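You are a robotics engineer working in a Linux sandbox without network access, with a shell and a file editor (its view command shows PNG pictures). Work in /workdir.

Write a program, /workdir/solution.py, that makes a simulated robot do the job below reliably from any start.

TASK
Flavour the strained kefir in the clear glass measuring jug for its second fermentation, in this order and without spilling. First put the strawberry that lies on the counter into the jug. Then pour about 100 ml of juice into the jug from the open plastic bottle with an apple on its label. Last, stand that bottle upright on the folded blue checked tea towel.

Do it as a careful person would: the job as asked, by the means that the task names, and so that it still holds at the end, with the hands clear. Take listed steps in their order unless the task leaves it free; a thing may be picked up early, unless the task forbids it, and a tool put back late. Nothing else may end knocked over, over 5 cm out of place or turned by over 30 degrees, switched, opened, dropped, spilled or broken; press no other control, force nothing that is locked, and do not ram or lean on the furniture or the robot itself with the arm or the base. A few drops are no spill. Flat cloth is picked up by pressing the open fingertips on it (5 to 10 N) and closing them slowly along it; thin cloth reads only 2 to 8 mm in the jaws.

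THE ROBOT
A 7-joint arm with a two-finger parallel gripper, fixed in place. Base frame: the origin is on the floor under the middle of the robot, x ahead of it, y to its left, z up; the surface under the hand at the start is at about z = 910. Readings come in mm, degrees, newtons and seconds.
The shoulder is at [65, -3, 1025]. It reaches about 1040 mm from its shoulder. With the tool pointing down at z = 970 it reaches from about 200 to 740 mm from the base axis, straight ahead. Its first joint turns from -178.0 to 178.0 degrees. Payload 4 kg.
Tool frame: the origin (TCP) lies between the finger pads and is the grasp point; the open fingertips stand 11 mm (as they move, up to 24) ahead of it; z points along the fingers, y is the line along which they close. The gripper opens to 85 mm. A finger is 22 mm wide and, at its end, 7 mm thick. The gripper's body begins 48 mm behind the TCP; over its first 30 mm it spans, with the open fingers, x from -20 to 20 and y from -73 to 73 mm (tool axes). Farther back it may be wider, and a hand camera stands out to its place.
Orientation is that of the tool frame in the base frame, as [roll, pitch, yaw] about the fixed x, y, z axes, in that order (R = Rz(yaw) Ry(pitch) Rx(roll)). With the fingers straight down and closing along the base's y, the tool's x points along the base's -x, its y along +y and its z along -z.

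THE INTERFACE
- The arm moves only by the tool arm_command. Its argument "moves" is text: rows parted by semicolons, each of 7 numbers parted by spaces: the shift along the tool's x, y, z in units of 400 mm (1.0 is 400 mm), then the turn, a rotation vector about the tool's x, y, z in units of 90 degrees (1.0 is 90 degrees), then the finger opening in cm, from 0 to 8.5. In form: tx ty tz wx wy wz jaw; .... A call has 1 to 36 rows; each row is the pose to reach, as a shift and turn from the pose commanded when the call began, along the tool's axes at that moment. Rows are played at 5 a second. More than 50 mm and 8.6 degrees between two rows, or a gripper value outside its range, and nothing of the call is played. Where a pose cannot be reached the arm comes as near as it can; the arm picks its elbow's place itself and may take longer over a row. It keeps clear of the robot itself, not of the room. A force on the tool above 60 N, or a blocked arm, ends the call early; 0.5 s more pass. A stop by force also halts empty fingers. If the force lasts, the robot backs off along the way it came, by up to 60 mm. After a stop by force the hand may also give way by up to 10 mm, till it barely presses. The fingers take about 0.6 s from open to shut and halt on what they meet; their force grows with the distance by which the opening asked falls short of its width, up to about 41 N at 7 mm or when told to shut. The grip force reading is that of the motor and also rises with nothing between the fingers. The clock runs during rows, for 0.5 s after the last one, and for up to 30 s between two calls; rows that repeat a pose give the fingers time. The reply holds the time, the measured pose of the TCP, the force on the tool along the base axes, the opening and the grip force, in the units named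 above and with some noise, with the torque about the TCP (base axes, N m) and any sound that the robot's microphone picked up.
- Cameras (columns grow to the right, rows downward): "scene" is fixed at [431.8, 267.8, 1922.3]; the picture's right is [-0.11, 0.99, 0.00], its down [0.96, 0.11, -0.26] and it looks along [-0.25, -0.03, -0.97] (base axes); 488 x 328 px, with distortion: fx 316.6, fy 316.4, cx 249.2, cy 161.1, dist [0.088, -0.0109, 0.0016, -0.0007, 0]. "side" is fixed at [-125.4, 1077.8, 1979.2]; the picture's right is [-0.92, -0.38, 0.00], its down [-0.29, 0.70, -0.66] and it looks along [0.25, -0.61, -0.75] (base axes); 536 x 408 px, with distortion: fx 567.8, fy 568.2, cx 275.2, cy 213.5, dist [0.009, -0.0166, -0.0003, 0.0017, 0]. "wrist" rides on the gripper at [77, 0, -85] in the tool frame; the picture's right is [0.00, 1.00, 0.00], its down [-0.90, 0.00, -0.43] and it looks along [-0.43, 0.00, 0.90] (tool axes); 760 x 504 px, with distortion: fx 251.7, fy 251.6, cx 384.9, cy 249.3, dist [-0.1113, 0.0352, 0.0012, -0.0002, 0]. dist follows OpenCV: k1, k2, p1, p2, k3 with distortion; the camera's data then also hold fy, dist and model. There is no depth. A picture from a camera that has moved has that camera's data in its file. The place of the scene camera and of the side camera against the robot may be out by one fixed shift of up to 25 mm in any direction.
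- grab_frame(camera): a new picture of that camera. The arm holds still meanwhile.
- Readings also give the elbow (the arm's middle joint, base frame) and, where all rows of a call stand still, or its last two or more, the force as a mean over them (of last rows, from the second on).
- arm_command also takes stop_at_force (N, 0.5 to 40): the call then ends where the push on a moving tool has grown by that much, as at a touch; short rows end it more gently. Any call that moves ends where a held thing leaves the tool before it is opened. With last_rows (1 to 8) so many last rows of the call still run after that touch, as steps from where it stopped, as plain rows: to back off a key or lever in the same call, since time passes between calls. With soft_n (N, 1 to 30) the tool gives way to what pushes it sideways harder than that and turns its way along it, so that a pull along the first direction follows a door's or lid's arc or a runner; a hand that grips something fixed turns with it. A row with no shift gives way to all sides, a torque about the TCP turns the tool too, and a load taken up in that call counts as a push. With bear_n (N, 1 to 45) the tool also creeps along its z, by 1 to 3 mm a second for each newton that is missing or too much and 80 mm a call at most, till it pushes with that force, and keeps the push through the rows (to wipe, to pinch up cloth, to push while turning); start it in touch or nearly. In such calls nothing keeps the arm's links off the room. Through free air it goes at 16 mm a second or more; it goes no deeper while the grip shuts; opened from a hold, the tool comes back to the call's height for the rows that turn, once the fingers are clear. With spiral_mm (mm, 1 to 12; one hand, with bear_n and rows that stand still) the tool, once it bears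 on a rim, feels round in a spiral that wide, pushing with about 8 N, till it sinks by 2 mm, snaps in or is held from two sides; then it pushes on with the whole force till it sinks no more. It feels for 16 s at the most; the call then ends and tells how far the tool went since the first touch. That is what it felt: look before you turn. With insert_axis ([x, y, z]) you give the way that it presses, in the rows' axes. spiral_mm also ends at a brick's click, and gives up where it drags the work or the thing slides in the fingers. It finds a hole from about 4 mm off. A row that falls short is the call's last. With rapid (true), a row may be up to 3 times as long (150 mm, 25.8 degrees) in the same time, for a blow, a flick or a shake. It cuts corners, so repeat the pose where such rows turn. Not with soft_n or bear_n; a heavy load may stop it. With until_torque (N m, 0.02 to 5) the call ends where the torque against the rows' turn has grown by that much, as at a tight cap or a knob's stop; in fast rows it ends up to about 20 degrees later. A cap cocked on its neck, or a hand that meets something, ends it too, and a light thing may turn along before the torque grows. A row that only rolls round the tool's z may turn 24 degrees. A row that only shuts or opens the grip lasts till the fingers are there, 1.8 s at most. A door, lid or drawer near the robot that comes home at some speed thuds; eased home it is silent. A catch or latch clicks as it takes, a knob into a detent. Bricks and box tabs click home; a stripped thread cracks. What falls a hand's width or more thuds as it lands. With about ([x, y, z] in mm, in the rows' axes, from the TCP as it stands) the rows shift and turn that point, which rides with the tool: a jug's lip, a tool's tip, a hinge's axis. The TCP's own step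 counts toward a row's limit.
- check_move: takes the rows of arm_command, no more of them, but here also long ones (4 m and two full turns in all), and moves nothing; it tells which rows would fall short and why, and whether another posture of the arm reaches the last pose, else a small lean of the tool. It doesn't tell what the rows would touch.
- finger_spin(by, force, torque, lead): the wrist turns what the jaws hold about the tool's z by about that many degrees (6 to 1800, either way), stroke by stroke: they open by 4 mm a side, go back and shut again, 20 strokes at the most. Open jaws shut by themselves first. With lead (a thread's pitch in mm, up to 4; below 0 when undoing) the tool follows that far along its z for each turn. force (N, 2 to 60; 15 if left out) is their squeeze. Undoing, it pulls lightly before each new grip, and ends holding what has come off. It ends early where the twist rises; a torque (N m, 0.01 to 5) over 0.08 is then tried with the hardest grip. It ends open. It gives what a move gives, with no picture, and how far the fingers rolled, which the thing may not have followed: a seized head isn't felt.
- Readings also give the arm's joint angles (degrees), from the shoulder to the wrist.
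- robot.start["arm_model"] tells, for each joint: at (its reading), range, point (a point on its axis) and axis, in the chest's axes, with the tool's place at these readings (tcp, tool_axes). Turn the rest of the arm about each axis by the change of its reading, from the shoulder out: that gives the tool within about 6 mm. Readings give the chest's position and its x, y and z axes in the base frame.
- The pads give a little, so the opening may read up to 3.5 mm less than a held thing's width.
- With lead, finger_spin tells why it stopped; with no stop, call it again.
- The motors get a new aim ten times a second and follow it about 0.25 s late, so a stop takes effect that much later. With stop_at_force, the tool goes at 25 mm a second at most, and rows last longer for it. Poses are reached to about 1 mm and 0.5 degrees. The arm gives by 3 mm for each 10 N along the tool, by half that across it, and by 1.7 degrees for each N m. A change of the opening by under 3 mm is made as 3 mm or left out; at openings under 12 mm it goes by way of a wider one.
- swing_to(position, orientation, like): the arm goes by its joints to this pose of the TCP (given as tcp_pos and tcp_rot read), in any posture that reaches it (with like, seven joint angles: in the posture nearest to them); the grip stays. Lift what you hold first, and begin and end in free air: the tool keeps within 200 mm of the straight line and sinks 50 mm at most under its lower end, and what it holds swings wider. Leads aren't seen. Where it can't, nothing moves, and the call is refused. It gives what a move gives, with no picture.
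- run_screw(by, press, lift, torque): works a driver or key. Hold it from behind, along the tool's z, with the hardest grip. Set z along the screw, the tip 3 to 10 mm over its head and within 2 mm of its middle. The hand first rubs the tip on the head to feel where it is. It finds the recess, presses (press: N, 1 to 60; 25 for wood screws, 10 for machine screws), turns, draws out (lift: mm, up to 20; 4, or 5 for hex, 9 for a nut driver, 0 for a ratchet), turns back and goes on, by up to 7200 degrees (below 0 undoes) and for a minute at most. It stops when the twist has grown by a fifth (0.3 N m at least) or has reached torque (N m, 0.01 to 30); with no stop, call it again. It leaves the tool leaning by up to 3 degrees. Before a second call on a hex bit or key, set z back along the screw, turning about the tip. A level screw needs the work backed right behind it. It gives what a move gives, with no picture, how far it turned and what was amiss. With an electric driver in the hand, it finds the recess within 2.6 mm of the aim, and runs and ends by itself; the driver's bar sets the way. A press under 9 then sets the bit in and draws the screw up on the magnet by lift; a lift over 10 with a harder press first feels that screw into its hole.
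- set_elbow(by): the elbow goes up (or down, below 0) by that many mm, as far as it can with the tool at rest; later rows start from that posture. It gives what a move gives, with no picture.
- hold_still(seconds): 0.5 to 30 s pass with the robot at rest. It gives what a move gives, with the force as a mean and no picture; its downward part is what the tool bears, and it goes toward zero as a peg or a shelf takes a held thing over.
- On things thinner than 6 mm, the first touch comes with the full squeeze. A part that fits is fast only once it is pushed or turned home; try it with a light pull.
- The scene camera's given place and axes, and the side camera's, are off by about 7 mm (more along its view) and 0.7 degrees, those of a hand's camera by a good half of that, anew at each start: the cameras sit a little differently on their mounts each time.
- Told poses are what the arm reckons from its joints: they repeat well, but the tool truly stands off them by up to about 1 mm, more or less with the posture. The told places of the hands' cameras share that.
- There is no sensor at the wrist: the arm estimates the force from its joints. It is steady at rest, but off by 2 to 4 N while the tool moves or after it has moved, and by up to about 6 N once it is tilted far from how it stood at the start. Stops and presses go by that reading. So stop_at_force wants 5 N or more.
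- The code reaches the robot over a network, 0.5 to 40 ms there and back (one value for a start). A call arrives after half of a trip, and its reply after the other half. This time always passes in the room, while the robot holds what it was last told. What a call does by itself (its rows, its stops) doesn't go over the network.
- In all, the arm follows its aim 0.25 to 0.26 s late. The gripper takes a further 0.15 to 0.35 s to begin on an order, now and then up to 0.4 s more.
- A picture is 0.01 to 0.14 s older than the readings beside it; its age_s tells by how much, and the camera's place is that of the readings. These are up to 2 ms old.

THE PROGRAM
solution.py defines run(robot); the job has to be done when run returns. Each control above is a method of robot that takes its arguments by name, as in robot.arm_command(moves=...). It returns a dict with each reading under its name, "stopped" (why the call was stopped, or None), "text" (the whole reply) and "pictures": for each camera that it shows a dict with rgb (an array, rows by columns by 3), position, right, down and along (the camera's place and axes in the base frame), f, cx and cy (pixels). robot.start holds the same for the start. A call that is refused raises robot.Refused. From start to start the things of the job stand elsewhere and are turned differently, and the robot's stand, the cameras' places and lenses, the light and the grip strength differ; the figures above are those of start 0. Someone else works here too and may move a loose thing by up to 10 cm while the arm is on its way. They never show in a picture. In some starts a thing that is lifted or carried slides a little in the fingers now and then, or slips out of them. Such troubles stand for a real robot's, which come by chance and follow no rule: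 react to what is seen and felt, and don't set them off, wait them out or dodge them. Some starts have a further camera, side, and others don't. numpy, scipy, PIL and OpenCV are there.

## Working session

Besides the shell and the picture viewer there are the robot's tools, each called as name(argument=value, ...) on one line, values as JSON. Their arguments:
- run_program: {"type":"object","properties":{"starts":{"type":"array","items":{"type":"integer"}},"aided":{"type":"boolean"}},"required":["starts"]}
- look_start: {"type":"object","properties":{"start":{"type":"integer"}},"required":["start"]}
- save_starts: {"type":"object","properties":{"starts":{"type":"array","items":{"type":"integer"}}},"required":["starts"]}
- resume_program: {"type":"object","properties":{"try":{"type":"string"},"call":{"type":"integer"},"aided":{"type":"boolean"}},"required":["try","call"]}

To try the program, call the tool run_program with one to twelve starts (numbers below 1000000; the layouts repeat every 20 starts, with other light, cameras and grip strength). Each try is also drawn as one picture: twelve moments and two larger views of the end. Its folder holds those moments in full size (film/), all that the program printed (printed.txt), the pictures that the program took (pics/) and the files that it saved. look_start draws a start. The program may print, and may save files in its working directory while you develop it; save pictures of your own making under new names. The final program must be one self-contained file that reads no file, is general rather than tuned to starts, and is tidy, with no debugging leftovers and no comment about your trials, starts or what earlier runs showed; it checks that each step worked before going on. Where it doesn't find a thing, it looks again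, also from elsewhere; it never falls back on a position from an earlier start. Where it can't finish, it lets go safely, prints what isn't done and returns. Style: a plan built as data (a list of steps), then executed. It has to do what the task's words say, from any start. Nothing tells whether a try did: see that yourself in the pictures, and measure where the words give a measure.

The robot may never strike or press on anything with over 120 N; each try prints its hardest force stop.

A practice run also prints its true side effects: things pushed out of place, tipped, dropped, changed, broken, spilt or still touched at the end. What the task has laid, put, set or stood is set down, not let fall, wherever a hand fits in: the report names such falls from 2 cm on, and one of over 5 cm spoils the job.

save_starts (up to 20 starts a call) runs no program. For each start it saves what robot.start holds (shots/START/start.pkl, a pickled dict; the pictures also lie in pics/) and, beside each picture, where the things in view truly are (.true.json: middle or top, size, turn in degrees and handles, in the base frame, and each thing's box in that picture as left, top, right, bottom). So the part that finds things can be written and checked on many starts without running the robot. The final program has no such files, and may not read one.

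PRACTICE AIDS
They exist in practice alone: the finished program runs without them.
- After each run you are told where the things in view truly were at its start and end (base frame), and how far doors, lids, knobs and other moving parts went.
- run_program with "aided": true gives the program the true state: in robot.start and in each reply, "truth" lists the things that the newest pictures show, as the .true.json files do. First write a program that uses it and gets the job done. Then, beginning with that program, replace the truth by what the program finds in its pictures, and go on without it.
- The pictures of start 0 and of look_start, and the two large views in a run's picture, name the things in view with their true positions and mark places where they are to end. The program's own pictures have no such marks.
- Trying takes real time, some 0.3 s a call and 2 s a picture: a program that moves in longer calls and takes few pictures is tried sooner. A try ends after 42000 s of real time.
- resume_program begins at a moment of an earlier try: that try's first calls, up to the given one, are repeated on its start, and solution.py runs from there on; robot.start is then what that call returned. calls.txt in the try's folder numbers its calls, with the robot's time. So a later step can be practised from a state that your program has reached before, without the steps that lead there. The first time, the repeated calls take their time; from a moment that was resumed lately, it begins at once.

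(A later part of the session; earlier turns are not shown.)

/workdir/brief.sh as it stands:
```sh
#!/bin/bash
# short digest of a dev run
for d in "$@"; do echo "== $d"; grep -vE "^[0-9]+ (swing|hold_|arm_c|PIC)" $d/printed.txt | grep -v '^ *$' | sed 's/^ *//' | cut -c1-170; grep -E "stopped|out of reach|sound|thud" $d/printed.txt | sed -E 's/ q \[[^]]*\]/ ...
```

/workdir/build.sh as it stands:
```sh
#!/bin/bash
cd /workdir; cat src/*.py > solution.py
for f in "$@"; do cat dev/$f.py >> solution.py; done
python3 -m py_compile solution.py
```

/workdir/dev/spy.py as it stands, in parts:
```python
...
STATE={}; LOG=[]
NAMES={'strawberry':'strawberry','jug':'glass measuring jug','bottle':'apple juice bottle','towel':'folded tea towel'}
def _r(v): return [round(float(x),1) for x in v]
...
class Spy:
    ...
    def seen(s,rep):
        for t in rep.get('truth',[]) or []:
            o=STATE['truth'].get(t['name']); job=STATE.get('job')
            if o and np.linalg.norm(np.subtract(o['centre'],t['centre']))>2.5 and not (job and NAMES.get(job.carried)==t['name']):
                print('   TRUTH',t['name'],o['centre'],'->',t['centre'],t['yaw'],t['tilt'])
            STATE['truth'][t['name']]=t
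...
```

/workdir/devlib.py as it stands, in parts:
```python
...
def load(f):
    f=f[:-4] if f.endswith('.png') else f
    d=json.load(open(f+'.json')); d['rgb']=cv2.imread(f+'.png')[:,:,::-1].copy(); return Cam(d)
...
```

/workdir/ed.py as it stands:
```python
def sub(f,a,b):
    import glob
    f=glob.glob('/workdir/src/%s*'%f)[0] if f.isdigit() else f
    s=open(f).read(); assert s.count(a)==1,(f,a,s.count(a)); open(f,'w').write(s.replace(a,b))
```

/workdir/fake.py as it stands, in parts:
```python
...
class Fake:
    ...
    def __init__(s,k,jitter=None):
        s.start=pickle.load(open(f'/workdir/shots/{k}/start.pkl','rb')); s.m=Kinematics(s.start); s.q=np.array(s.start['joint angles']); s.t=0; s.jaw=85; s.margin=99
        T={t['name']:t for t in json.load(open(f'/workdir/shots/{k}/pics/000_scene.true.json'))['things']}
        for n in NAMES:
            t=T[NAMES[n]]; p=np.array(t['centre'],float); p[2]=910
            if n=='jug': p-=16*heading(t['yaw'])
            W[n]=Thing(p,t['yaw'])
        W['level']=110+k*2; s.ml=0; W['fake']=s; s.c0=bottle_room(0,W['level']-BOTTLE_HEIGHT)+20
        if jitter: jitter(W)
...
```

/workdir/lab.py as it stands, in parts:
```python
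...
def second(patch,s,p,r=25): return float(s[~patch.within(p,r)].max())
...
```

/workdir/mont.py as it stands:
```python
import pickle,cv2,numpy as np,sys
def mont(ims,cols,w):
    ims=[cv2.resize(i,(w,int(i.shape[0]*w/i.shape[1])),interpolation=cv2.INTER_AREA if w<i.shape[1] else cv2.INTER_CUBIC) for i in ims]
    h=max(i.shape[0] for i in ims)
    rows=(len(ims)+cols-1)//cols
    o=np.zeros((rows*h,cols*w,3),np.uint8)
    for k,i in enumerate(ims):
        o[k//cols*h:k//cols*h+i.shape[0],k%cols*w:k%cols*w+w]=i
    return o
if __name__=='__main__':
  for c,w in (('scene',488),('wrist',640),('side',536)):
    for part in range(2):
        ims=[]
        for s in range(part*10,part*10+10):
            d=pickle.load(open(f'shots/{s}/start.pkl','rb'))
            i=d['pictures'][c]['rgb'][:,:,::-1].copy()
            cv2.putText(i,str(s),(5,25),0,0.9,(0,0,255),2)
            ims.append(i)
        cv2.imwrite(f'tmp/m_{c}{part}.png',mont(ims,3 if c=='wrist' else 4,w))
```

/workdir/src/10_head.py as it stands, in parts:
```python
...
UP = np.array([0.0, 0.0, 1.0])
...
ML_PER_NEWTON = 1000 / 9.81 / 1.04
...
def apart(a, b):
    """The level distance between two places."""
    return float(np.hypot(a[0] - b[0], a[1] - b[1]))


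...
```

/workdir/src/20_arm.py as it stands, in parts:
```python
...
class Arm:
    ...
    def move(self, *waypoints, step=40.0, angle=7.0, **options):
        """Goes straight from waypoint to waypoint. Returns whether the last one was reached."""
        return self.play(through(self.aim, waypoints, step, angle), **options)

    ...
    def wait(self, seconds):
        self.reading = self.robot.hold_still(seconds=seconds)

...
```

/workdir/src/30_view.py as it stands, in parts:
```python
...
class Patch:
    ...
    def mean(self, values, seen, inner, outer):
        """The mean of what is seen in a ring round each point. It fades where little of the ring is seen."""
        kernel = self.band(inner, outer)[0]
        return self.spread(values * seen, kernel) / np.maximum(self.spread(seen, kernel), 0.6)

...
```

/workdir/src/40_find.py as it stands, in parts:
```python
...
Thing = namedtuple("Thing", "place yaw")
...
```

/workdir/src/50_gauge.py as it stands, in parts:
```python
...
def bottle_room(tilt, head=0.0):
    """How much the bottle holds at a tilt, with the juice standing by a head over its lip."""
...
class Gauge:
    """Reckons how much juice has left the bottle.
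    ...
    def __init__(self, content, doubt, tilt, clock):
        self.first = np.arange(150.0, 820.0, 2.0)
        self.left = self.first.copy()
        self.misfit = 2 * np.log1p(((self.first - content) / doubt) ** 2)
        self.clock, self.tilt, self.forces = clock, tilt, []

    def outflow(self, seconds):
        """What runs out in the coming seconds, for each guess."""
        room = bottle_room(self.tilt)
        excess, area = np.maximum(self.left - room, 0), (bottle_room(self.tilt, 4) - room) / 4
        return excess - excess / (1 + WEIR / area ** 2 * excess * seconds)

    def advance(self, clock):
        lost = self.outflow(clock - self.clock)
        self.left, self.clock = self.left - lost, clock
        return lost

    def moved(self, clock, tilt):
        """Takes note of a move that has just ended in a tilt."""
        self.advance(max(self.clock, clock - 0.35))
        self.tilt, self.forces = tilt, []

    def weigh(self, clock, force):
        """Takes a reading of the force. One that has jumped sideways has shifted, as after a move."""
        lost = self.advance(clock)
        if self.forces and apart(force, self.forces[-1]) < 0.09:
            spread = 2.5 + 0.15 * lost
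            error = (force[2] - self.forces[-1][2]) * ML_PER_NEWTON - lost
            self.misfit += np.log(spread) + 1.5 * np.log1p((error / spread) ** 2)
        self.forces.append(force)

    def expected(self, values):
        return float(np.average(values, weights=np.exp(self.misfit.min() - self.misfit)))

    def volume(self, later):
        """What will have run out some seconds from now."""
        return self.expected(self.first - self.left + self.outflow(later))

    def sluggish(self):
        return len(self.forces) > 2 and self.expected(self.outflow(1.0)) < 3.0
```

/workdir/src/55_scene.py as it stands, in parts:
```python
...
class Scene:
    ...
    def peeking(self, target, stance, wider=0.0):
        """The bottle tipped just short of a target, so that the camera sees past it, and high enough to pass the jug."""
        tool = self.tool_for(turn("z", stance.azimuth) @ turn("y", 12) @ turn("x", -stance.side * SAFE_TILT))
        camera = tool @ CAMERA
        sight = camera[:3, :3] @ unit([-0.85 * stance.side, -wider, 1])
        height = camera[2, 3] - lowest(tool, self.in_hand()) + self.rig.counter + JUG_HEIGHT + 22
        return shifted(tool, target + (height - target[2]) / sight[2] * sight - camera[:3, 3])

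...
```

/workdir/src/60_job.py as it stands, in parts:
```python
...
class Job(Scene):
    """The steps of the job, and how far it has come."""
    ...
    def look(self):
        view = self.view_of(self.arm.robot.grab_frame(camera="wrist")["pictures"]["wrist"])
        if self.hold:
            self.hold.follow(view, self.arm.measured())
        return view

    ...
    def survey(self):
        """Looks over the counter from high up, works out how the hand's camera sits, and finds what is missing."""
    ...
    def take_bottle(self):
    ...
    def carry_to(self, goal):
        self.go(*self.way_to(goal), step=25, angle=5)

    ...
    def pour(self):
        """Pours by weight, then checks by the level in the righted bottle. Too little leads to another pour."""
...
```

View /workdir/runs/021_start16/film.png

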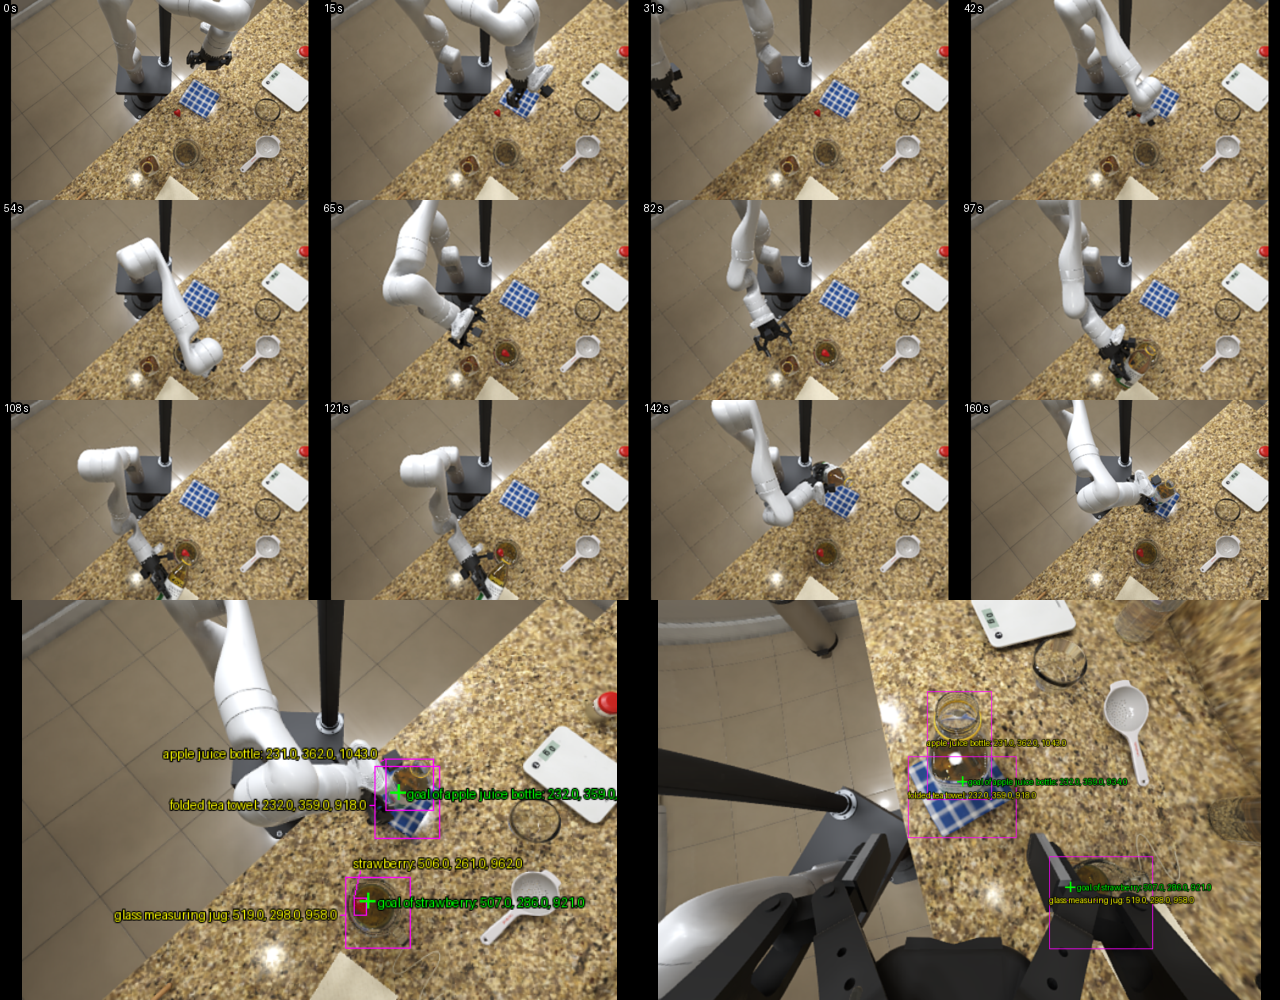

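```bash
cd /workdir && python3 - <<'E'
from ed import sub
sub('dev/spy.py',"if o and np.linalg.norm","if o and t['name'] in NAMES.values() and np.linalg.norm")
import json,numpy as np
for k in range(20):
    T={t['name']:t for t in json.load(open(f'shots/{k}/pics/000_scene.true.json'))['things']}
    b=np.array(T['apple juice bottle']['centre'][:2]); j=np.array(T['glass measuring jug']['centre'][:2])
    print(k,round(np.linalg.norm(b-j)),end=' | ')
E
cat > dev/e3.py <<'E'
def _run(robot):
    job=Job(robot); job.berry_in_jug=True
    job.survey(); job.take_bottle()
    job.things['jug']=Thing(job.taken_from.place,None)
    job.peek=lambda name,stance: job.carry_to(job.peeking(job.things['jug'].place+45*UP,stance))
    job.pour()
    for i in range(2): job.arm.wait(1); job.look()
E
./build.sh spy e3; grep -E "hold_|meter" runs/021_start2/printed.txt | cut -c1-120 | head -40
```

```text
0 232 | 1 370 | 2 369 | 3 469 | 4 270 | 5 308 | 6 270 | 7 450 | 8 297 | 9 166 | 10 221 | 11 258 | 12 535 | 13 422 | 14 301 | 15 475 | 16 178 | 17 382 | 18 455 | 19 373 | 56 hold_ wait/meter/pour t 88.8 [696.0, 52.6, 1048.9] F [4.59, -1.73, -4.36] w 67.3 26.9 q [13, 39, -16, 118, -48, -77, 
57 hold_ wait/meter/pour t 89.9 [696.0, 52.6, 1049.2] F [4.5, -1.88, -4.22] w 67.3 27.1 q [13, 39, -16, 118, -48, -77, -
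58 hold_ wait/meter/pour t 90.9 [696.0, 52.6, 1049.1] F [4.52, -1.88, -4.23] w 67.3 26.9 q [13, 39, -16, 118, -48, -77, 
59 arm_c meter/pour t 91.7 [696.2, 52.9, 1040.6] F [4.1, -2.8, -4.7] w 67.3 27.3 q [13, 40, -16, 119, -47, -78, -55]
60 hold_ wait/meter/pour t 92.7 [696.4, 52.8, 1040.9] F [4.59, -2.51, -4.72] w 67.3 26.9 q [13, 40, -16, 119, -47, -78, 
61 hold_ wait/meter/pour t 93.7 [696.4, 52.8, 1040.8] F [4.59, -2.47, -4.71] w 67.3 26.9 q [13, 40, -16, 119, -47, -78, 
62 hold_ wait/meter/pour t 94.8 [696.4, 52.8, 1040.8] F [4.56, -2.47, -4.7] w 67.3 26.9 q [13, 40, -16, 119, -47, -78, -
63 arm_c meter/pour t 95.5 [696.9, 52.7, 1042.4] F [5.1, -2.3, -4.6] w 67.3 27.1 q [13, 41, -16, 119, -47, -79, -57]
64 hold_ wait/meter/pour t 96.6 [696.8, 53.0, 1042.2] F [4.99, -2.39, -4.7] w 67.3 27.3 q [13, 41, -16, 119, -47, -79, -
65 hold_ wait/meter/pour t 97.6 [696.8, 53.0, 1042.3] F [4.98, -2.44, -4.62] w 67.3 26.6 q [13, 41, -16, 119, -47, -79, 
66 hold_ wait/meter/pour t 98.7 [696.8, 53.0, 1042.3] F [4.98, -2.44, -4.55] w 67.3 26.7 q [13, 41, -16, 119, -47, -79, 
67 hold_ wait/meter/pour t 99.7 [696.8, 53.0, 1042.3] F [5.0, -2.47, -4.49] w 67.3 27.0 q [13, 41, -16, 119, -47, -79, -
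68 arm_c meter/pour t 100.5 [696.9, 53.7, 1044.3] F [4.4, -3.2, -4.4] w 67.3 26.8 q [13, 41, -16, 119, -47, -79, -58]
69 hold_ wait/meter/pour t 101.5 [696.8, 53.6, 1044.0] F [4.22, -3.12, -4.36] w 67.3 26.6 q [13, 41, -16, 119, -47, -79,
70 hold_ wait/meter/pour t 102.5 [696.8, 53.6, 1044.1] F [4.24, -3.11, -4.24] w 67.3 26.6 q [13, 41, -16, 119, -47, -79,
71 hold_ wait/meter/pour t 103.6 [696.8, 53.6, 1044.1] F [4.22, -3.12, -4.16] w 67.3 27.7 q [13, 41, -16, 119, -47, -79,
72 hold_ wait/meter/pour t 104.6 [696.8, 53.6, 1044.1] F [4.21, -3.11, -4.09] w 67.3 26.9 q [13, 41, -16, 119, -47, -79,
73 hold_ wait/meter/pour t 105.7 [696.8, 53.6, 1044.1] F [4.17, -3.09, -4.03] w 67.3 26.9 q [13, 41, -16, 119, -47, -79,
74 hold_ wait/meter/pour t 106.7 [696.8, 53.6, 1044.1] F [4.16, -3.08, -3.99] w 67.3 26.6 q [13, 41, -16, 119, -47, -79,
75 arm_c meter/pour t 107.5 [696.9, 53.7, 1044.6] F [4.6, -3.3, -4.3] w 67.3 26.8 q [13, 41, -16, 119, -46, -80, -58]
76 hold_ wait/meter/pour t 108.5 [696.9, 53.7, 1044.5] F [4.65, -3.33, -4.33] w 67.3 26.8 q [13, 41, -16, 119, -46, -80,
77 hold_ wait/meter/pour t 109.5 [696.9, 53.7, 1044.6] F [4.67, -3.3, -4.28] w 67.3 27.0 q [13, 41, -16, 119, -46, -80, 
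78 hold_ wait/meter/pour t 110.6 [696.9, 53.7, 1044.6] F [4.67, -3.33, -4.25] w 67.3 26.9 q [13, 41, -16, 119, -46, -80,
81 hold_ wait/pour/_run_code t 118.5 [689.0, 43.8, 1122.7] F [3.54, -1.58, -5.0] w 67.0 25.9 q [22, 28, -10, 96, -90, -6
```

run_program(starts=[2], aided=true)

```text
start 2: the program ran to its end; ended at 86 s after 62 calls; force stops 0; side effects: spilled 110 ml or g; juice is still touched; something was spilt; picture: runs/022_start2/film.png
truly, at the start (base frame, mm): strawberry middle [381.0, -1.0, 925.0], turned 106.0 degrees; glass measuring jug middle [610.0, -92.0, 958.0], turned -66.0 degrees; apple juice bottle middle [513.0, -448.0, 1026.0], turned 41.0 degrees; folded tea towel middle [439.0, 194.0, 918.0], turned -116.0 degrees
truly, at the end (base frame, mm): strawberry middle [381.0, -1.0, 925.0], turned 106.0 degrees; glass measuring jug middle [610.0, -92.0, 958.0], turned -66.0 degrees; apple juice bottle middle [640.0, -376.0, 1150.0], turned 29.0 degrees; folded tea towel middle [439.0, 194.0, 918.0], turned -116.0 degrees; muslin jar cover middle [730.0, -340.0, 910.0], its own corners [[635.0, -279.0, 910.0], [668.0, -435.0, 910.0], [825.0, -402.0, 910.0], [792.0, -245.0, 910.0]], 100% lying open; lid middle [600.0, -550.0, 917.0], turned -90.0 degrees; white plastic funnel middle [770.0, -530.0, 962.0], turned -90.0 degrees; black bottle cap middle [885.0, -400.0, 918.0], turned -90.0 degrees; cotton string middle [792.0, -175.0, 911.0]; glass bottle middle [970.0, -450.0, 1023.0], turned -100.0 degrees; spoon middle [680.0, -700.0, 919.0], turned 82.0 degrees; white jar lid middle [1000.0, -330.0, 918.0], turned -70.0 degrees; green bottle cap middle [1015.0, -555.0, 1131.0], turned -70.0 degrees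; glass bottle middle [1015.0, -555.0, 1023.0], turned -70.0 degrees; water kefir jar middle [992.0, -137.0, 994.0], turned -119.0 degrees
truly, parts that move: kitchen scale tare button slides from 0 (shut) to 2 (open) mm: -0 at the start, -0 to -0 on the way, -0 at the end
```

```bash
cd /workdir && ./brief.sh runs/022_start2; grep -E "hold_|meter|/pour" runs/022_start2/printed.txt | cut -c1-100
```

```text
== runs/022_start2
RIG [1.2, 3.0, -3.3] [0.7, -0.3, 0.0] 909.9 [0.17274201 0.34916914]
SEE bottle [509.7, -447.1, 909.9] 41 err [-3.3, 0.9] 0
SEE jug [597.0, -76.1, 909.9] None err [-6.5, 1.3] None
SEE towel [437.5, 191.6, 909.9] 63 err [-1.5, -2.4] 179
SEE bottle [510.6, -447.0, 909.9] 41 err [-2.4, 1.0] 0
SEE bottle [510.5, -447.4, 909.9] 41 err [-2.5, 0.6] 0
SEE bottle [510.4, -447.5, 909.9] 41 err [-2.6, 0.5] 0
SEE bottle [510.6, -447.9, 909.9] 41 err [-2.4, 0.1] 0
HOLD [-82.6, -0.1, 33.3] level 129.5 583 err [2.4, 0.4, 0.6] tilt 0 0
HOLD [-81.2, -0.1, 32.9] level 128.2 577 err [2.9, 0.8, -0.8] tilt 0 0
g t 52.7 tilt 76.12 vol 0.1 first 577 flow 0.1
g t 53.8 tilt 76.12 vol 0.1 first 577 flow 0.0
g t 54.8 tilt 76.12 vol 0.1 first 578 flow 0.0
g t 56.7 tilt 77.81 vol 0.7 first 578 flow 0.3
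g t 57.8 tilt 77.81 vol 2.2 first 586 flow 0.6
g t 58.8 tilt 77.81 vol 1.7 first 583 flow 0.3
g t 60.6 tilt 79.27 vol 6.9 first 583 flow 2.8
g t 61.7 tilt 79.27 vol 15.4 first 599 flow 3.4
g t 62.7 tilt 79.27 vol 24.7 first 609 flow 3.4
g t 63.8 tilt 79.27 vol 31.1 first 613 flow 2.9
g t 65.5 tilt 80.69 vol 49.1 first 613 flow 8.5
g t 66.6 tilt 80.69 vol 60.0 first 615 flow 6.3
g t 67.6 tilt 80.69 vol 67.7 first 617 flow 5.0
g t 68.7 tilt 80.69 vol 73.4 first 617 flow 3.9
g t 69.7 tilt 80.69 vol 78.0 first 618 flow 3.2
g t 70.8 tilt 80.69 vol 81.6 first 618 flow 2.7
g t 72.6 tilt 81.31 vol 91.2 first 618 flow 4.5
g t 73.6 tilt 81.31 vol 95.8 first 618 flow 3.6
g t 74.7 tilt 81.31 vol 99.9 first 618 flow 3.0
GAUGE 101.4 first 618 tilt 81.3 Stance(azimuth=-59.818234305398384, side=-1)
HOLD [-83.6, -0.1, 33.7] level 109.2 490 err [2.1, 0.7, 1.4] tilt 0 0
POURED 94.5 weighed 101.4 level 87.6
HOLD [-83.6, -0.1, 33.7] level 109.0 489 err [2.1, 0.7, 1.5] tilt 0 0
HOLD [-83.6, -0.1, 33.7] level 109.0 489 err [3.0, 0.2, 1.4] tilt 0 0
CPU 7.9820002389999996
30 arm_c carry_to/pour/_run t 48.3 [563.3, -351.2, 1120.8] F [3.4, -2.1, -5.5] w 67.0 26.7 q [-20, 1
32 hold_ wait/meter/pour t 52.7 [645.9, -362.0, 1045.6] F [4.58, -2.17, -5.26] w 67.3 27.3 q [-31, 3
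33 hold_ wait/meter/pour t 53.8 [645.9, -362.0, 1045.6] F [4.54, -2.18, -5.24] w 67.3 26.9 q [-31, 3
34 hold_ wait/meter/pour t 54.8 [645.9, -362.0, 1045.6] F [4.53, -2.18, -5.22] w 67.3 27.2 q [-31, 3
35 arm_c meter/pour/_run t 55.7 [646.7, -361.6, 1040.6] F [4.7, -2.8, -4.8] w 67.3 26.7 q [-33, 40, 
36 hold_ wait/meter/pour t 56.7 [646.7, -361.5, 1040.9] F [4.65, -2.77, -4.86] w 67.3 26.8 q [-33, 4
37 hold_ wait/meter/pour t 57.8 [646.7, -361.5, 1040.8] F [4.64, -2.76, -4.82] w 67.3 27.4 q [-33, 4
38 hold_ wait/meter/pour t 58.8 [646.7, -361.5, 1040.9] F [4.62, -2.75, -4.81] w 67.3 27.4 q [-33, 4
39 arm_c meter/pour/_run t 59.6 [646.7, -361.9, 1042.5] F [5.0, -2.1, -5.2] w 67.3 27.3 q [-33, 40, 
40 hold_ wait/meter/pour t 60.6 [646.8, -361.8, 1042.6] F [5.07, -2.08, -5.09] w 67.3 27.1 q [-33, 4
41 hold_ wait/meter/pour t 61.7 [646.8, -361.8, 1042.6] F [5.06, -2.09, -5.03] w 67.3 27.1 q [-33, 4
42 hold_ wait/meter/pour t 62.7 [646.8, -361.8, 1042.6] F [5.06, -2.1, -4.97] w 67.3 27.0 q [-33, 40
43 hold_ wait/meter/pour t 63.8 [646.8, -361.8, 1042.6] F [5.06, -2.12, -4.92] w 67.3 26.9 q [-33, 4
44 arm_c meter/pour/_run t 64.5 [647.0, -361.8, 1043.5] F [4.8, -1.7, -4.3] w 67.3 26.8 q [-33, 41, 
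45 hold_ wait/meter/pour t 65.5 [647.1, -361.8, 1043.7] F [4.83, -1.61, -4.25] w 67.3 27.0 q [-33, 4
46 hold_ wait/meter/pour t 66.6 [647.1, -361.8, 1043.6] F [4.8, -1.62, -4.14] w 67.3 27.1 q [-33, 41
47 hold_ wait/meter/pour t 67.6 [647.1, -361.8, 1043.6] F [4.83, -1.62, -4.05] w 67.3 26.6 q [-33, 4
48 hold_ wait/meter/pour t 68.7 [647.1, -361.8, 1043.7] F [4.83, -1.62, -3.99] w 67.3 26.5 q [-33, 4
49 hold_ wait/meter/pour t 69.7 [647.1, -361.8, 1043.7] F [4.82, -1.66, -3.93] w 67.3 26.2 q [-33, 4
50 hold_ wait/meter/pour t 70.8 [647.1, -361.8, 1043.7] F [4.81, -1.65, -3.89] w 67.3 26.7 q [-33, 4
51 arm_c meter/pour/_run t 71.5 [647.4, -361.7, 1043.9] F [4.6, -2.4, -4.6] w 67.3 27.0 q [-33, 41, 
52 hold_ wait/meter/pour t 72.6 [647.3, -361.7, 1044.0] F [4.65, -2.4, -4.3] w 67.3 26.9 q [-33, 41,
53 hold_ wait/meter/pour t 73.6 [647.3, -361.7, 1044.0] F [4.65, -2.43, -4.25] w 67.3 27.1 q [-33, 4
54 hold_ wait/meter/pour t 74.7 [647.3, -361.7, 1044.0] F [4.64, -2.45, -4.2] w 67.3 27.0 q [-33, 41
57 hold_ wait/pour/_run t 82.5 [635.2, -368.1, 1122.0] F [3.26, -0.73, -4.55] w 67.0 26.1 q [-3, 27,
59 hold_ wait/_run/_run_code t 84.1 [635.2, -368.1, 1121.9] F [3.31, -0.75, -4.59] w 67.0 26.0 q [-3
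61 hold_ wait/_run/_run_code t 85.8 [635.2, -368.1, 1122.0] F [3.31, -0.7, -4.54] w 67.0 26.1 q [-3,
```

```bash
cd /workdir && cat > tmp/g2.py <<'E'
import sys,re; sys.path.insert(0,'/workdir')
from lab import *
from functools import lru_cache
def parse(d):
    ev=[]; L=open(d+'/printed.txt').read().split('\n'); last=None; move=None
    for l in L:
        m=re.match(r'\d+ (hold_|arm_c) (\S+) t ([\d.]+) .* F \[(.*?)\]',l)
        if m and 'meter' in m[2]:
            if m[1]=='arm_c': move=float(m[3])
            else: last=(float(m[3]),np.array(eval(m[4])))
        m=re.match(r'\s+g t ([\d.]+) tilt ([\d.]+)',l)
        if m: ev.append((move,last[0],float(m[2]),last[1])); move=None
    return ev
@lru_cache(None)
def ra(t): r=bottle_room(t); return r,(bottle_room(t,4)-r)/4
def sim(ev,first,k,p,lag=.35,tail=.7):
    left=first; t=ev[0][1]-1; tilt=ev[0][2]; out=[]
    def adv(to):
        nonlocal left,t
        r,a=ra(tilt)
        while t<to-1e-6:
            dt=min(.05,to-t); h=max(left-r,0)/a; left-=k*4*(h/4)**p*4*dt; t+=dt
    for mv,tt,ti,F in ev:
        if mv: adv(mv-lag); tilt=ti
        adv(tt-.25); out.append(first-left)
    adv(t+.25+tail)
    return np.array(out),first-left
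R={d:parse(d) for d in sorted(glob.glob('runs/02[1-9]*')) if 'g t' in open(d+'/printed.txt').read()}
def res(ev,o):
    return [ (b[3][2]-a[3][2])*ML_PER_NEWTON-(y-x) for a,b,x,y in zip(ev,ev[1:],o,o[1:]) if b[0] is None and apart(a[3],b[3])<.09 and b[2]==a[2]]
for p in (1.25,1.5,2,2.5):
    f=lambda x: np.concatenate([res(ev,sim(ev,c,x[0],p)[0]) for ev,c in zip(R.values(),x[1:])])
    x0=[.5]+[float(re.findall(r'GAUGE \S+ first (\d+)',open(d+'/printed.txt').read())[0]) for d in R]
    s=least_squares(f,x0,loss='soft_l1',x_scale=[.01]+[1]*len(R),diff_step=1e-3)
    print(p,'k %.2f'%s.x[0],s.x[1:],'rms %.2f'%np.sqrt((s.fun**2).mean()),[round(sim(ev,c,s.x[0],p)[1],1) for ev,c in zip(R.values(),s.x[1:])])
E
python3 tmp/g2.py
```

```text
1.25 k 0.72 [679.2 605.7 610.6] rms 1.40 [np.float64(111.8), np.float64(105.5), np.float64(109.4)]
1.5 k 0.63 [686.6 612.3 616.2] rms 1.43 [np.float64(113.1), np.float64(105.9), np.float64(108.8)]
2 k 0.42 [699.6 626.3 628.7] rms 1.47 [np.float64(113.6), np.float64(107.0), np.float64(108.3)]
2.5 k 0.25 [709.4 639.5 642.2] rms 1.53 [np.float64(111.2), np.float64(107.5), np.float64(109.1)]/workdir/tmp/g2.py:22: RuntimeWarning: overflow encountered in scalar power
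  dt=min(.05,to-t); h=max(left-r,0)/a; left-=k*4*(h/4)**p*4*dt; t+=dt
/workdir/tmp/g2.py:30: RuntimeWarning: invalid value encountered in scalar subtract
  return [ (b[3][2]-a[3][2])*ML_PER_NEWTON-(y-x) for a,b,x,y in zip(ev,ev[1:],o,o[1:]) if b[0] is None and apart(a[3],b[3])<.09 and b[2]==a[2]]
```

```bash
cd /workdir && python3 - <<'E'
from ed import sub
sub('10','''WEIR = 0.5  # ml a second, over the square of the mm that the juice stands above the lip
''','''CLING = 2.0  # how far the juice rises over the lip before it runs
WEIR = 0.42  # ml a second, over the square of the mm that it stands higher than that
''')
sub('50','def bottle_room(tilt, head=0.0):','def bottle_room(tilt, head=CLING):')
sub('50','(bottle_room(self.tilt, 4) - room) / 4','(bottle_room(self.tilt, CLING + 4) - room) / 4')
sub('60','''            self.poured = (self.weighed + self.first_content - self.hold.content) / 2
''','''            self.poured = np.clip(self.weighed, *(self.first_content - self.hold.content + np.array([-25, 25])))
''')
sub('60','if gauge.sluggish():','if gauge.sluggish() and gauge.volume(5.0) < wanted:')
E
cat > tmp/g3.py <<'E'
import sys,re; sys.path.insert(0,'/workdir')
from lab import *
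import lab
src=open('/workdir/tmp/g2.py').read(); exec(src[src.index('def parse'):src.index('@lru')])
for d in sorted(glob.glob('runs/02[1-9]*')):
    txt=open(d+'/printed.txt').read()
    if 'g t' not in txt: continue
    ev=parse(d); c=float(re.findall(r'HOLD .* level \S+ (\d+)',txt)[1]); o=[]
    for W,off in ((.5,0),(.42,0),(.35,0),(.42,-30),(.42,30)):
        lab.WEIR=W; g=Gauge(c+off,30,ev[0][2],ev[0][1]-1)
        for mv,t,ti,F in ev:
            if mv: g.moved(mv,ti)
            g.weigh(t,F)
        o.append('%.1f (%.0f)'%(g.volume(.5),g.expected(g.first)-c))
    print(d,c,*o)
E
python3 tmp/g3.py
```

```text
runs/021_start16 681.0 95.4 (23) 93.9 (26) 92.1 (28) 94.2 (26) 102.1 (34)
runs/021_start2 576.0 99.0 (67) 98.5 (70) 97.8 (74) 100.1 (72) 96.8 (68)
runs/022_start2 577.0 103.7 (71) 103.8 (75) 104.2 (80) 106.1 (78) 101.1 (73)
```

```bash
cd /workdir && python3 - <<'E'
from ed import sub
sub('10','''CLING = 2.0  # how far the juice rises over the lip before it runs
WEIR = 0.42  # ml a second, over the square of the mm that it stands higher than that
''','''WEIR = 0.42  # ml a second, over the square of the mm that the juice stands above the lip
''')
sub('50','def bottle_room(tilt, head=CLING):','def bottle_room(tilt, head=0.0):')
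sub('50','(bottle_room(self.tilt, CLING + 4) - room) / 4','(bottle_room(self.tilt, 4) - room) / 4')
sub('10','233.0, 36.5, 15.0, 0.8','233.0, 36.5, 17.0, 0.8')
E
python3 tmp/g3.py
```

```text
runs/021_start16 681.0 121.0 (-3) 118.3 (-2) 115.2 (-0) 106.6 (-14) 129.5 (9)
runs/021_start2 576.0 102.7 (15) 101.4 (18) 100.1 (21) 100.3 (17) 109.4 (26)
runs/022_start2 577.0 103.9 (16) 102.6 (19) 101.5 (22) 101.5 (18) 111.9 (28)
```

```bash
cd /workdir && cat tmp/g1.py; grep -E "hold_|meter|/pour" runs/021_start16/printed.txt | cut -c1-100
```

```text
import sys,re; sys.path.insert(0,'/workdir')
from lab import *
def series(d):
    out=[]
    for l in open(f'/workdir/runs/{d}/printed.txt'):
        m=re.match(r'\d+ (arm_c|hold_) \S*meter\S* t (\S+) (\[.*?\]) F (\[.*?\])',l)
        if m: out.append((m[1],float(m[2]),eval(m[4])))
    return out
for d,content,t0,steps,true in (('014_start1',556,72.4,[2]*9,'110-124'),('014_start8',500,74.55,[2,2,2,2,2],109),('014_start16',680,47.425,[2]*10+[1],0),('014_start9',568,58.01,[2]*10+[1],30)):
  for WEIR,off in ((.5,0),(.35,0),(.7,0),(.5,60),(.5,-60)):
    S=series(d); g=Gauge(content+off,30,t0,S[0][1]-.8); tilt=t0; k=0; tr=[]
    for kind,t,F in S:
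        if kind=='arm_c': tilt+=steps[k]; k+=1; g.moved(t,tilt)
        else: g.weigh(t,F); tr.append('%.0f'%g.volume(0))
    print(d,WEIR,off,'true',true,'-> %.0f'%g.volume(.5),'first %.0f'%g.expected(g.first),*tr[-16:])
60 arm_c carry_to/peek/pour t 96.8 [560.4, 204.7, 1122.2] F [-1.3, -1.8, -7.2] w 67.7 22.2 q [-3, 5,
63 hold_ wait/meter/pour t 101.4 [640.2, 206.1, 1056.6] F [-1.9, -0.55, -8.07] w 67.7 22.9 q [1, 30,
64 hold_ wait/meter/pour t 102.4 [640.2, 206.1, 1056.7] F [-1.65, -0.53, -8.11] w 67.7 22.5 q [1, 30
65 hold_ wait/meter/pour t 103.4 [640.2, 206.1, 1056.7] F [-1.67, -0.51, -8.09] w 67.7 23.1 q [1, 30
66 arm_c meter/pour t 104.8 [642.1, 206.4, 1059.2] F [-2.7, -2.0, -9.8] w 68.0 22.3 q [2, 31, -1, 12
67 hold_ wait/meter/pour t 105.8 [642.1, 206.2, 1058.9] F [-2.75, -1.97, -9.89] w 68.0 22.7 q [2, 31
68 hold_ wait/meter/pour t 106.9 [642.1, 206.2, 1058.9] F [-2.78, -1.98, -9.88] w 67.7 22.8 q [2, 31
69 hold_ wait/meter/pour t 107.9 [642.1, 206.2, 1058.9] F [-2.78, -1.99, -9.9] w 68.0 23.2 q [2, 31,
70 arm_c meter/pour t 108.7 [642.7, 204.7, 1058.5] F [-3.1, -1.9, -9.9] w 68.0 22.9 q [2, 32, -1, 12
71 hold_ wait/meter/pour t 109.7 [643.2, 205.2, 1059.0] F [-3.46, -1.67, -10.07] w 68.0 22.8 q [2, 3
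72 hold_ wait/meter/pour t 110.7 [643.2, 205.2, 1058.9] F [-3.56, -1.61, -10.0] w 68.0 23.0 q [2, 32
73 hold_ wait/meter/pour t 111.7 [643.2, 205.2, 1058.9] F [-3.59, -1.63, -9.98] w 68.0 23.5 q [2, 32
74 arm_c meter/pour t 112.5 [643.5, 205.1, 1058.3] F [-4.9, -0.8, -10.8] w 67.7 22.9 q [3, 32, 0, 12
75 hold_ wait/meter/pour t 113.5 [643.6, 204.9, 1059.0] F [-4.95, -0.84, -10.7] w 68.0 22.6 q [3, 32
76 hold_ wait/meter/pour t 114.5 [643.6, 204.9, 1058.8] F [-4.94, -0.81, -10.58] w 67.7 23.2 q [3, 3
77 hold_ wait/meter/pour t 115.5 [643.6, 204.9, 1058.9] F [-4.94, -0.79, -10.51] w 67.7 22.5 q [3, 3
78 hold_ wait/meter/pour t 116.5 [643.6, 204.9, 1058.9] F [-4.94, -0.79, -10.43] w 67.7 22.2 q [3, 3
79 hold_ wait/meter/pour t 117.5 [643.6, 204.9, 1058.9] F [-4.94, -0.78, -10.38] w 67.7 23.5 q [3, 3
80 arm_c meter/pour t 118.2 [643.6, 205.1, 1057.7] F [-3.8, -0.4, -9.6] w 67.7 23.1 q [3, 33, 0, 127
81 hold_ wait/meter/pour t 119.2 [643.7, 204.8, 1058.2] F [-3.65, -0.45, -9.62] w 67.7 23.1 q [3, 33
82 hold_ wait/meter/pour t 120.2 [643.7, 204.8, 1058.1] F [-3.67, -0.5, -9.54] w 67.7 22.7 q [3, 33,
83 hold_ wait/meter/pour t 121.2 [643.7, 204.8, 1058.1] F [-3.69, -0.49, -9.46] w 67.7 22.9 q [3, 33
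84 hold_ wait/meter/pour t 122.2 [643.7, 204.8, 1058.1] F [-3.68, -0.52, -9.43] w 67.7 22.6 q [3, 33
85 hold_ wait/meter/pour t 123.3 [643.7, 204.8, 1058.2] F [-3.7, -0.55, -9.39] w 67.7 22.6 q [3, 33,
86 hold_ wait/meter/pour t 124.3 [643.7, 204.8, 1058.2] F [-3.7, -0.55, -9.33] w 67.7 22.6 q [3, 33,
87 arm_c meter/pour t 125.0 [644.0, 204.9, 1057.7] F [-3.9, -0.8, -7.8] w 67.7 22.7 q [3, 33, 0, 127
88 hold_ wait/meter/pour t 126.0 [644.0, 204.9, 1057.7] F [-3.84, -0.79, -7.66] w 67.7 22.4 q [3, 33
91 hold_ wait/pour/_run_code t 133.9 [634.5, 209.5, 1125.3] F [-1.55, 1.19, -7.42] w 67.3 22.4 q [-1
```

```bash
cd /workdir && python3 - <<'E'
from ed import sub
sub('50','''        self.clock, self.tilt, self.forces = clock, tilt, []
''','''        self.clock, self.tilt, self.force, self.tares = clock, tilt, np.zeros(3), []
''')
s=open('src/50_gauge.py').read()
a=s.index('    def advance(self'); b=s.index('    def expected(')
new='''    def advance(self, clock):
        self.left, self.clock = self.left - self.outflow(clock - self.clock), clock

    def moved(self, clock, tilt):
        """Takes note of a move that has just ended in a tilt."""
        self.advance(max(self.clock, clock - 0.35))
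        self.tilt, self.tares = tilt, []

    def weigh(self, clock, force):
        """Takes the mean force of the last half second. One that has jumped sideways has shifted, as after a move."""
        self.advance(clock - 0.25)
        earlier = self.tares if apart(force, self.force) < 0.09 else []
        tare = force[2] * ML_PER_NEWTON + self.left
        if earlier:
            self.misfit += 2.5 * np.log1p(((tare - np.mean(earlier, axis=0)) / 4) ** 2)
        self.force, self.tares = force, [*earlier, tare]

'''
s=s[:a]+new+s[b:]
s=s.replace('len(self.forces) > 2','len(self.tares) > 2').replace('self.misfit = 2 * np.log1p','self.misfit = 1.5 * np.log1p')
open('src/50_gauge.py','w').write(s)
E
sed -i 's/g.volume(.5)/g.volume(.75)/' tmp/g3.py tmp/g1.py; python3 tmp/g3.py; python3 tmp/g1.py
```

```text
runs/021_start16 681.0 126.3 (2) 124.2 (4) 121.7 (6) 120.2 (0) 129.5 (9)
runs/021_start2 576.0 109.7 (22) 110.0 (27) 110.5 (32) 110.4 (27) 112.7 (29)
runs/022_start2 577.0 106.8 (19) 106.5 (23) 106.4 (27) 106.7 (23) 109.4 (26)
014_start1 0.5 0 true 110-124 -> 113 first 562 1 10 16 19 21 43 57 67 76 83 90 95 99 104 108 112
014_start1 0.35 0 true 110-124 -> 113 first 562 1 10 16 19 21 43 57 67 76 83 90 95 99 104 108 112
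014_start1 0.7 0 true 110-124 -> 113 first 562 1 10 16 19 21 43 57 67 76 83 90 95 99 104 108 112
014_start1 0.5 60 true 110-124 -> 119 first 568 3 14 19 20 21 43 57 68 77 85 92 98 103 108 113 118
014_start1 0.5 -60 true 110-124 -> 112 first 560 0 2 8 15 19 40 54 65 74 81 87 93 97 102 106 110
014_start8 0.5 0 true 109 -> 113 first 508 0 2 3 3 15 19 30 39 45 51 54 75 88 97 104 109
014_start8 0.35 0 true 109 -> 113 first 508 0 2 3 3 15 19 30 39 45 51 54 75 88 97 104 109
014_start8 0.7 0 true 109 -> 113 first 508 0 2 3 3 15 19 30 39 45 51 54 75 88 97 104 109
014_start8 0.5 60 true 109 -> 115 first 510 1 8 7 4 18 21 32 41 48 52 56 77 89 99 106 111
014_start8 0.5 -60 true 109 -> 112 first 508 0 0 0 0 3 10 25 37 44 50 54 75 87 96 103 109
014_start16 0.5 0 true 0 -> 14 first 723 0 0 0 0 0 0 1 1 0 0 0 1 1 2 6 13
014_start16 0.35 0 true 0 -> 14 first 723 0 0 0 0 0 0 1 1 0 0 0 1 1 2 6 13
014_start16 0.7 0 true 0 -> 14 first 723 0 0 0 0 0 0 1 1 0 0 0 1 1 2 6 13
014_start16 0.5 60 true 0 -> 22 first 768 1 1 1 1 1 2 5 6 2 1 1 7 7 9 17 21
014_start16 0.5 -60 true 0 -> 6 first 647 0 0 0 0 0 0 0 0 0 0 0 0 0 1 2 6
014_start9 0.5 0 true 30 -> 26 first 586 0 0 0 0 0 0 0 0 1 1 1 4 6 12 19 24
014_start9 0.35 0 true 30 -> 26 first 586 0 0 0 0 0 0 0 0 1 1 1 4 6 12 19 24
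014_start9 0.7 0 true 30 -> 26 first 586 0 0 0 0 0 0 0 0 1 1 1 4 6 12 19 24
014_start9 0.5 60 true 30 -> 32 first 593 0 0 0 0 0 2 1 1 7 4 3 7 10 18 25 30
014_start9 0.5 -60 true 30 -> 26 first 584 0 0 0 0 0 0 0 0 0 0 0 0 0 3 13 24
```

```bash
cd /workdir && python3 - <<'E'
from ed import sub
sub('60','while gauge.volume(1.0) < wanted','while gauge.volume(1.3) < wanted')
sub('60','''            self.weighed += gauge.volume(0.5)
            self.poured += gauge.volume(0.5)
''','''            self.weighed += gauge.volume(0.8)
            self.poured += gauge.volume(0.8)
''')
E
sed -i 's/BOTTLE_HEIGHT)+20/BOTTLE_HEIGHT)+(k%3-1)*25/' fake.py; python3 fake.py 0 1 2 3 4 5 16 17 | cut -c1-40,130-; ./build.sh spy
```

```text
0 t=137 cpu=2.0 m=16 ml=107 straw 2(38) (11) Done: 99
1 t=128 cpu=2.3 m=14 ml=105 straw 10(36)(17) Done: 99
2 t=123 cpu=2.3 m=14 ml=109 straw 3(35) ) Done: 100
3 t=125 cpu=2.2 m=14 ml=107 straw 2(29) 9) Done: 99
4 t=133 cpu=2.3 m=10 ml=105 straw 2(40) 12) Done: 98
5 t=127 cpu=2.1 m=13 ml=109 straw 1(41) 2(11) Done: 100
16 t=129 cpu=2.0 m=4 ml=107 straw 3(33) 2) Done: 100
17 t=124 cpu=2.0 m=5 ml=109 straw 2(42) ) Done: 99
```

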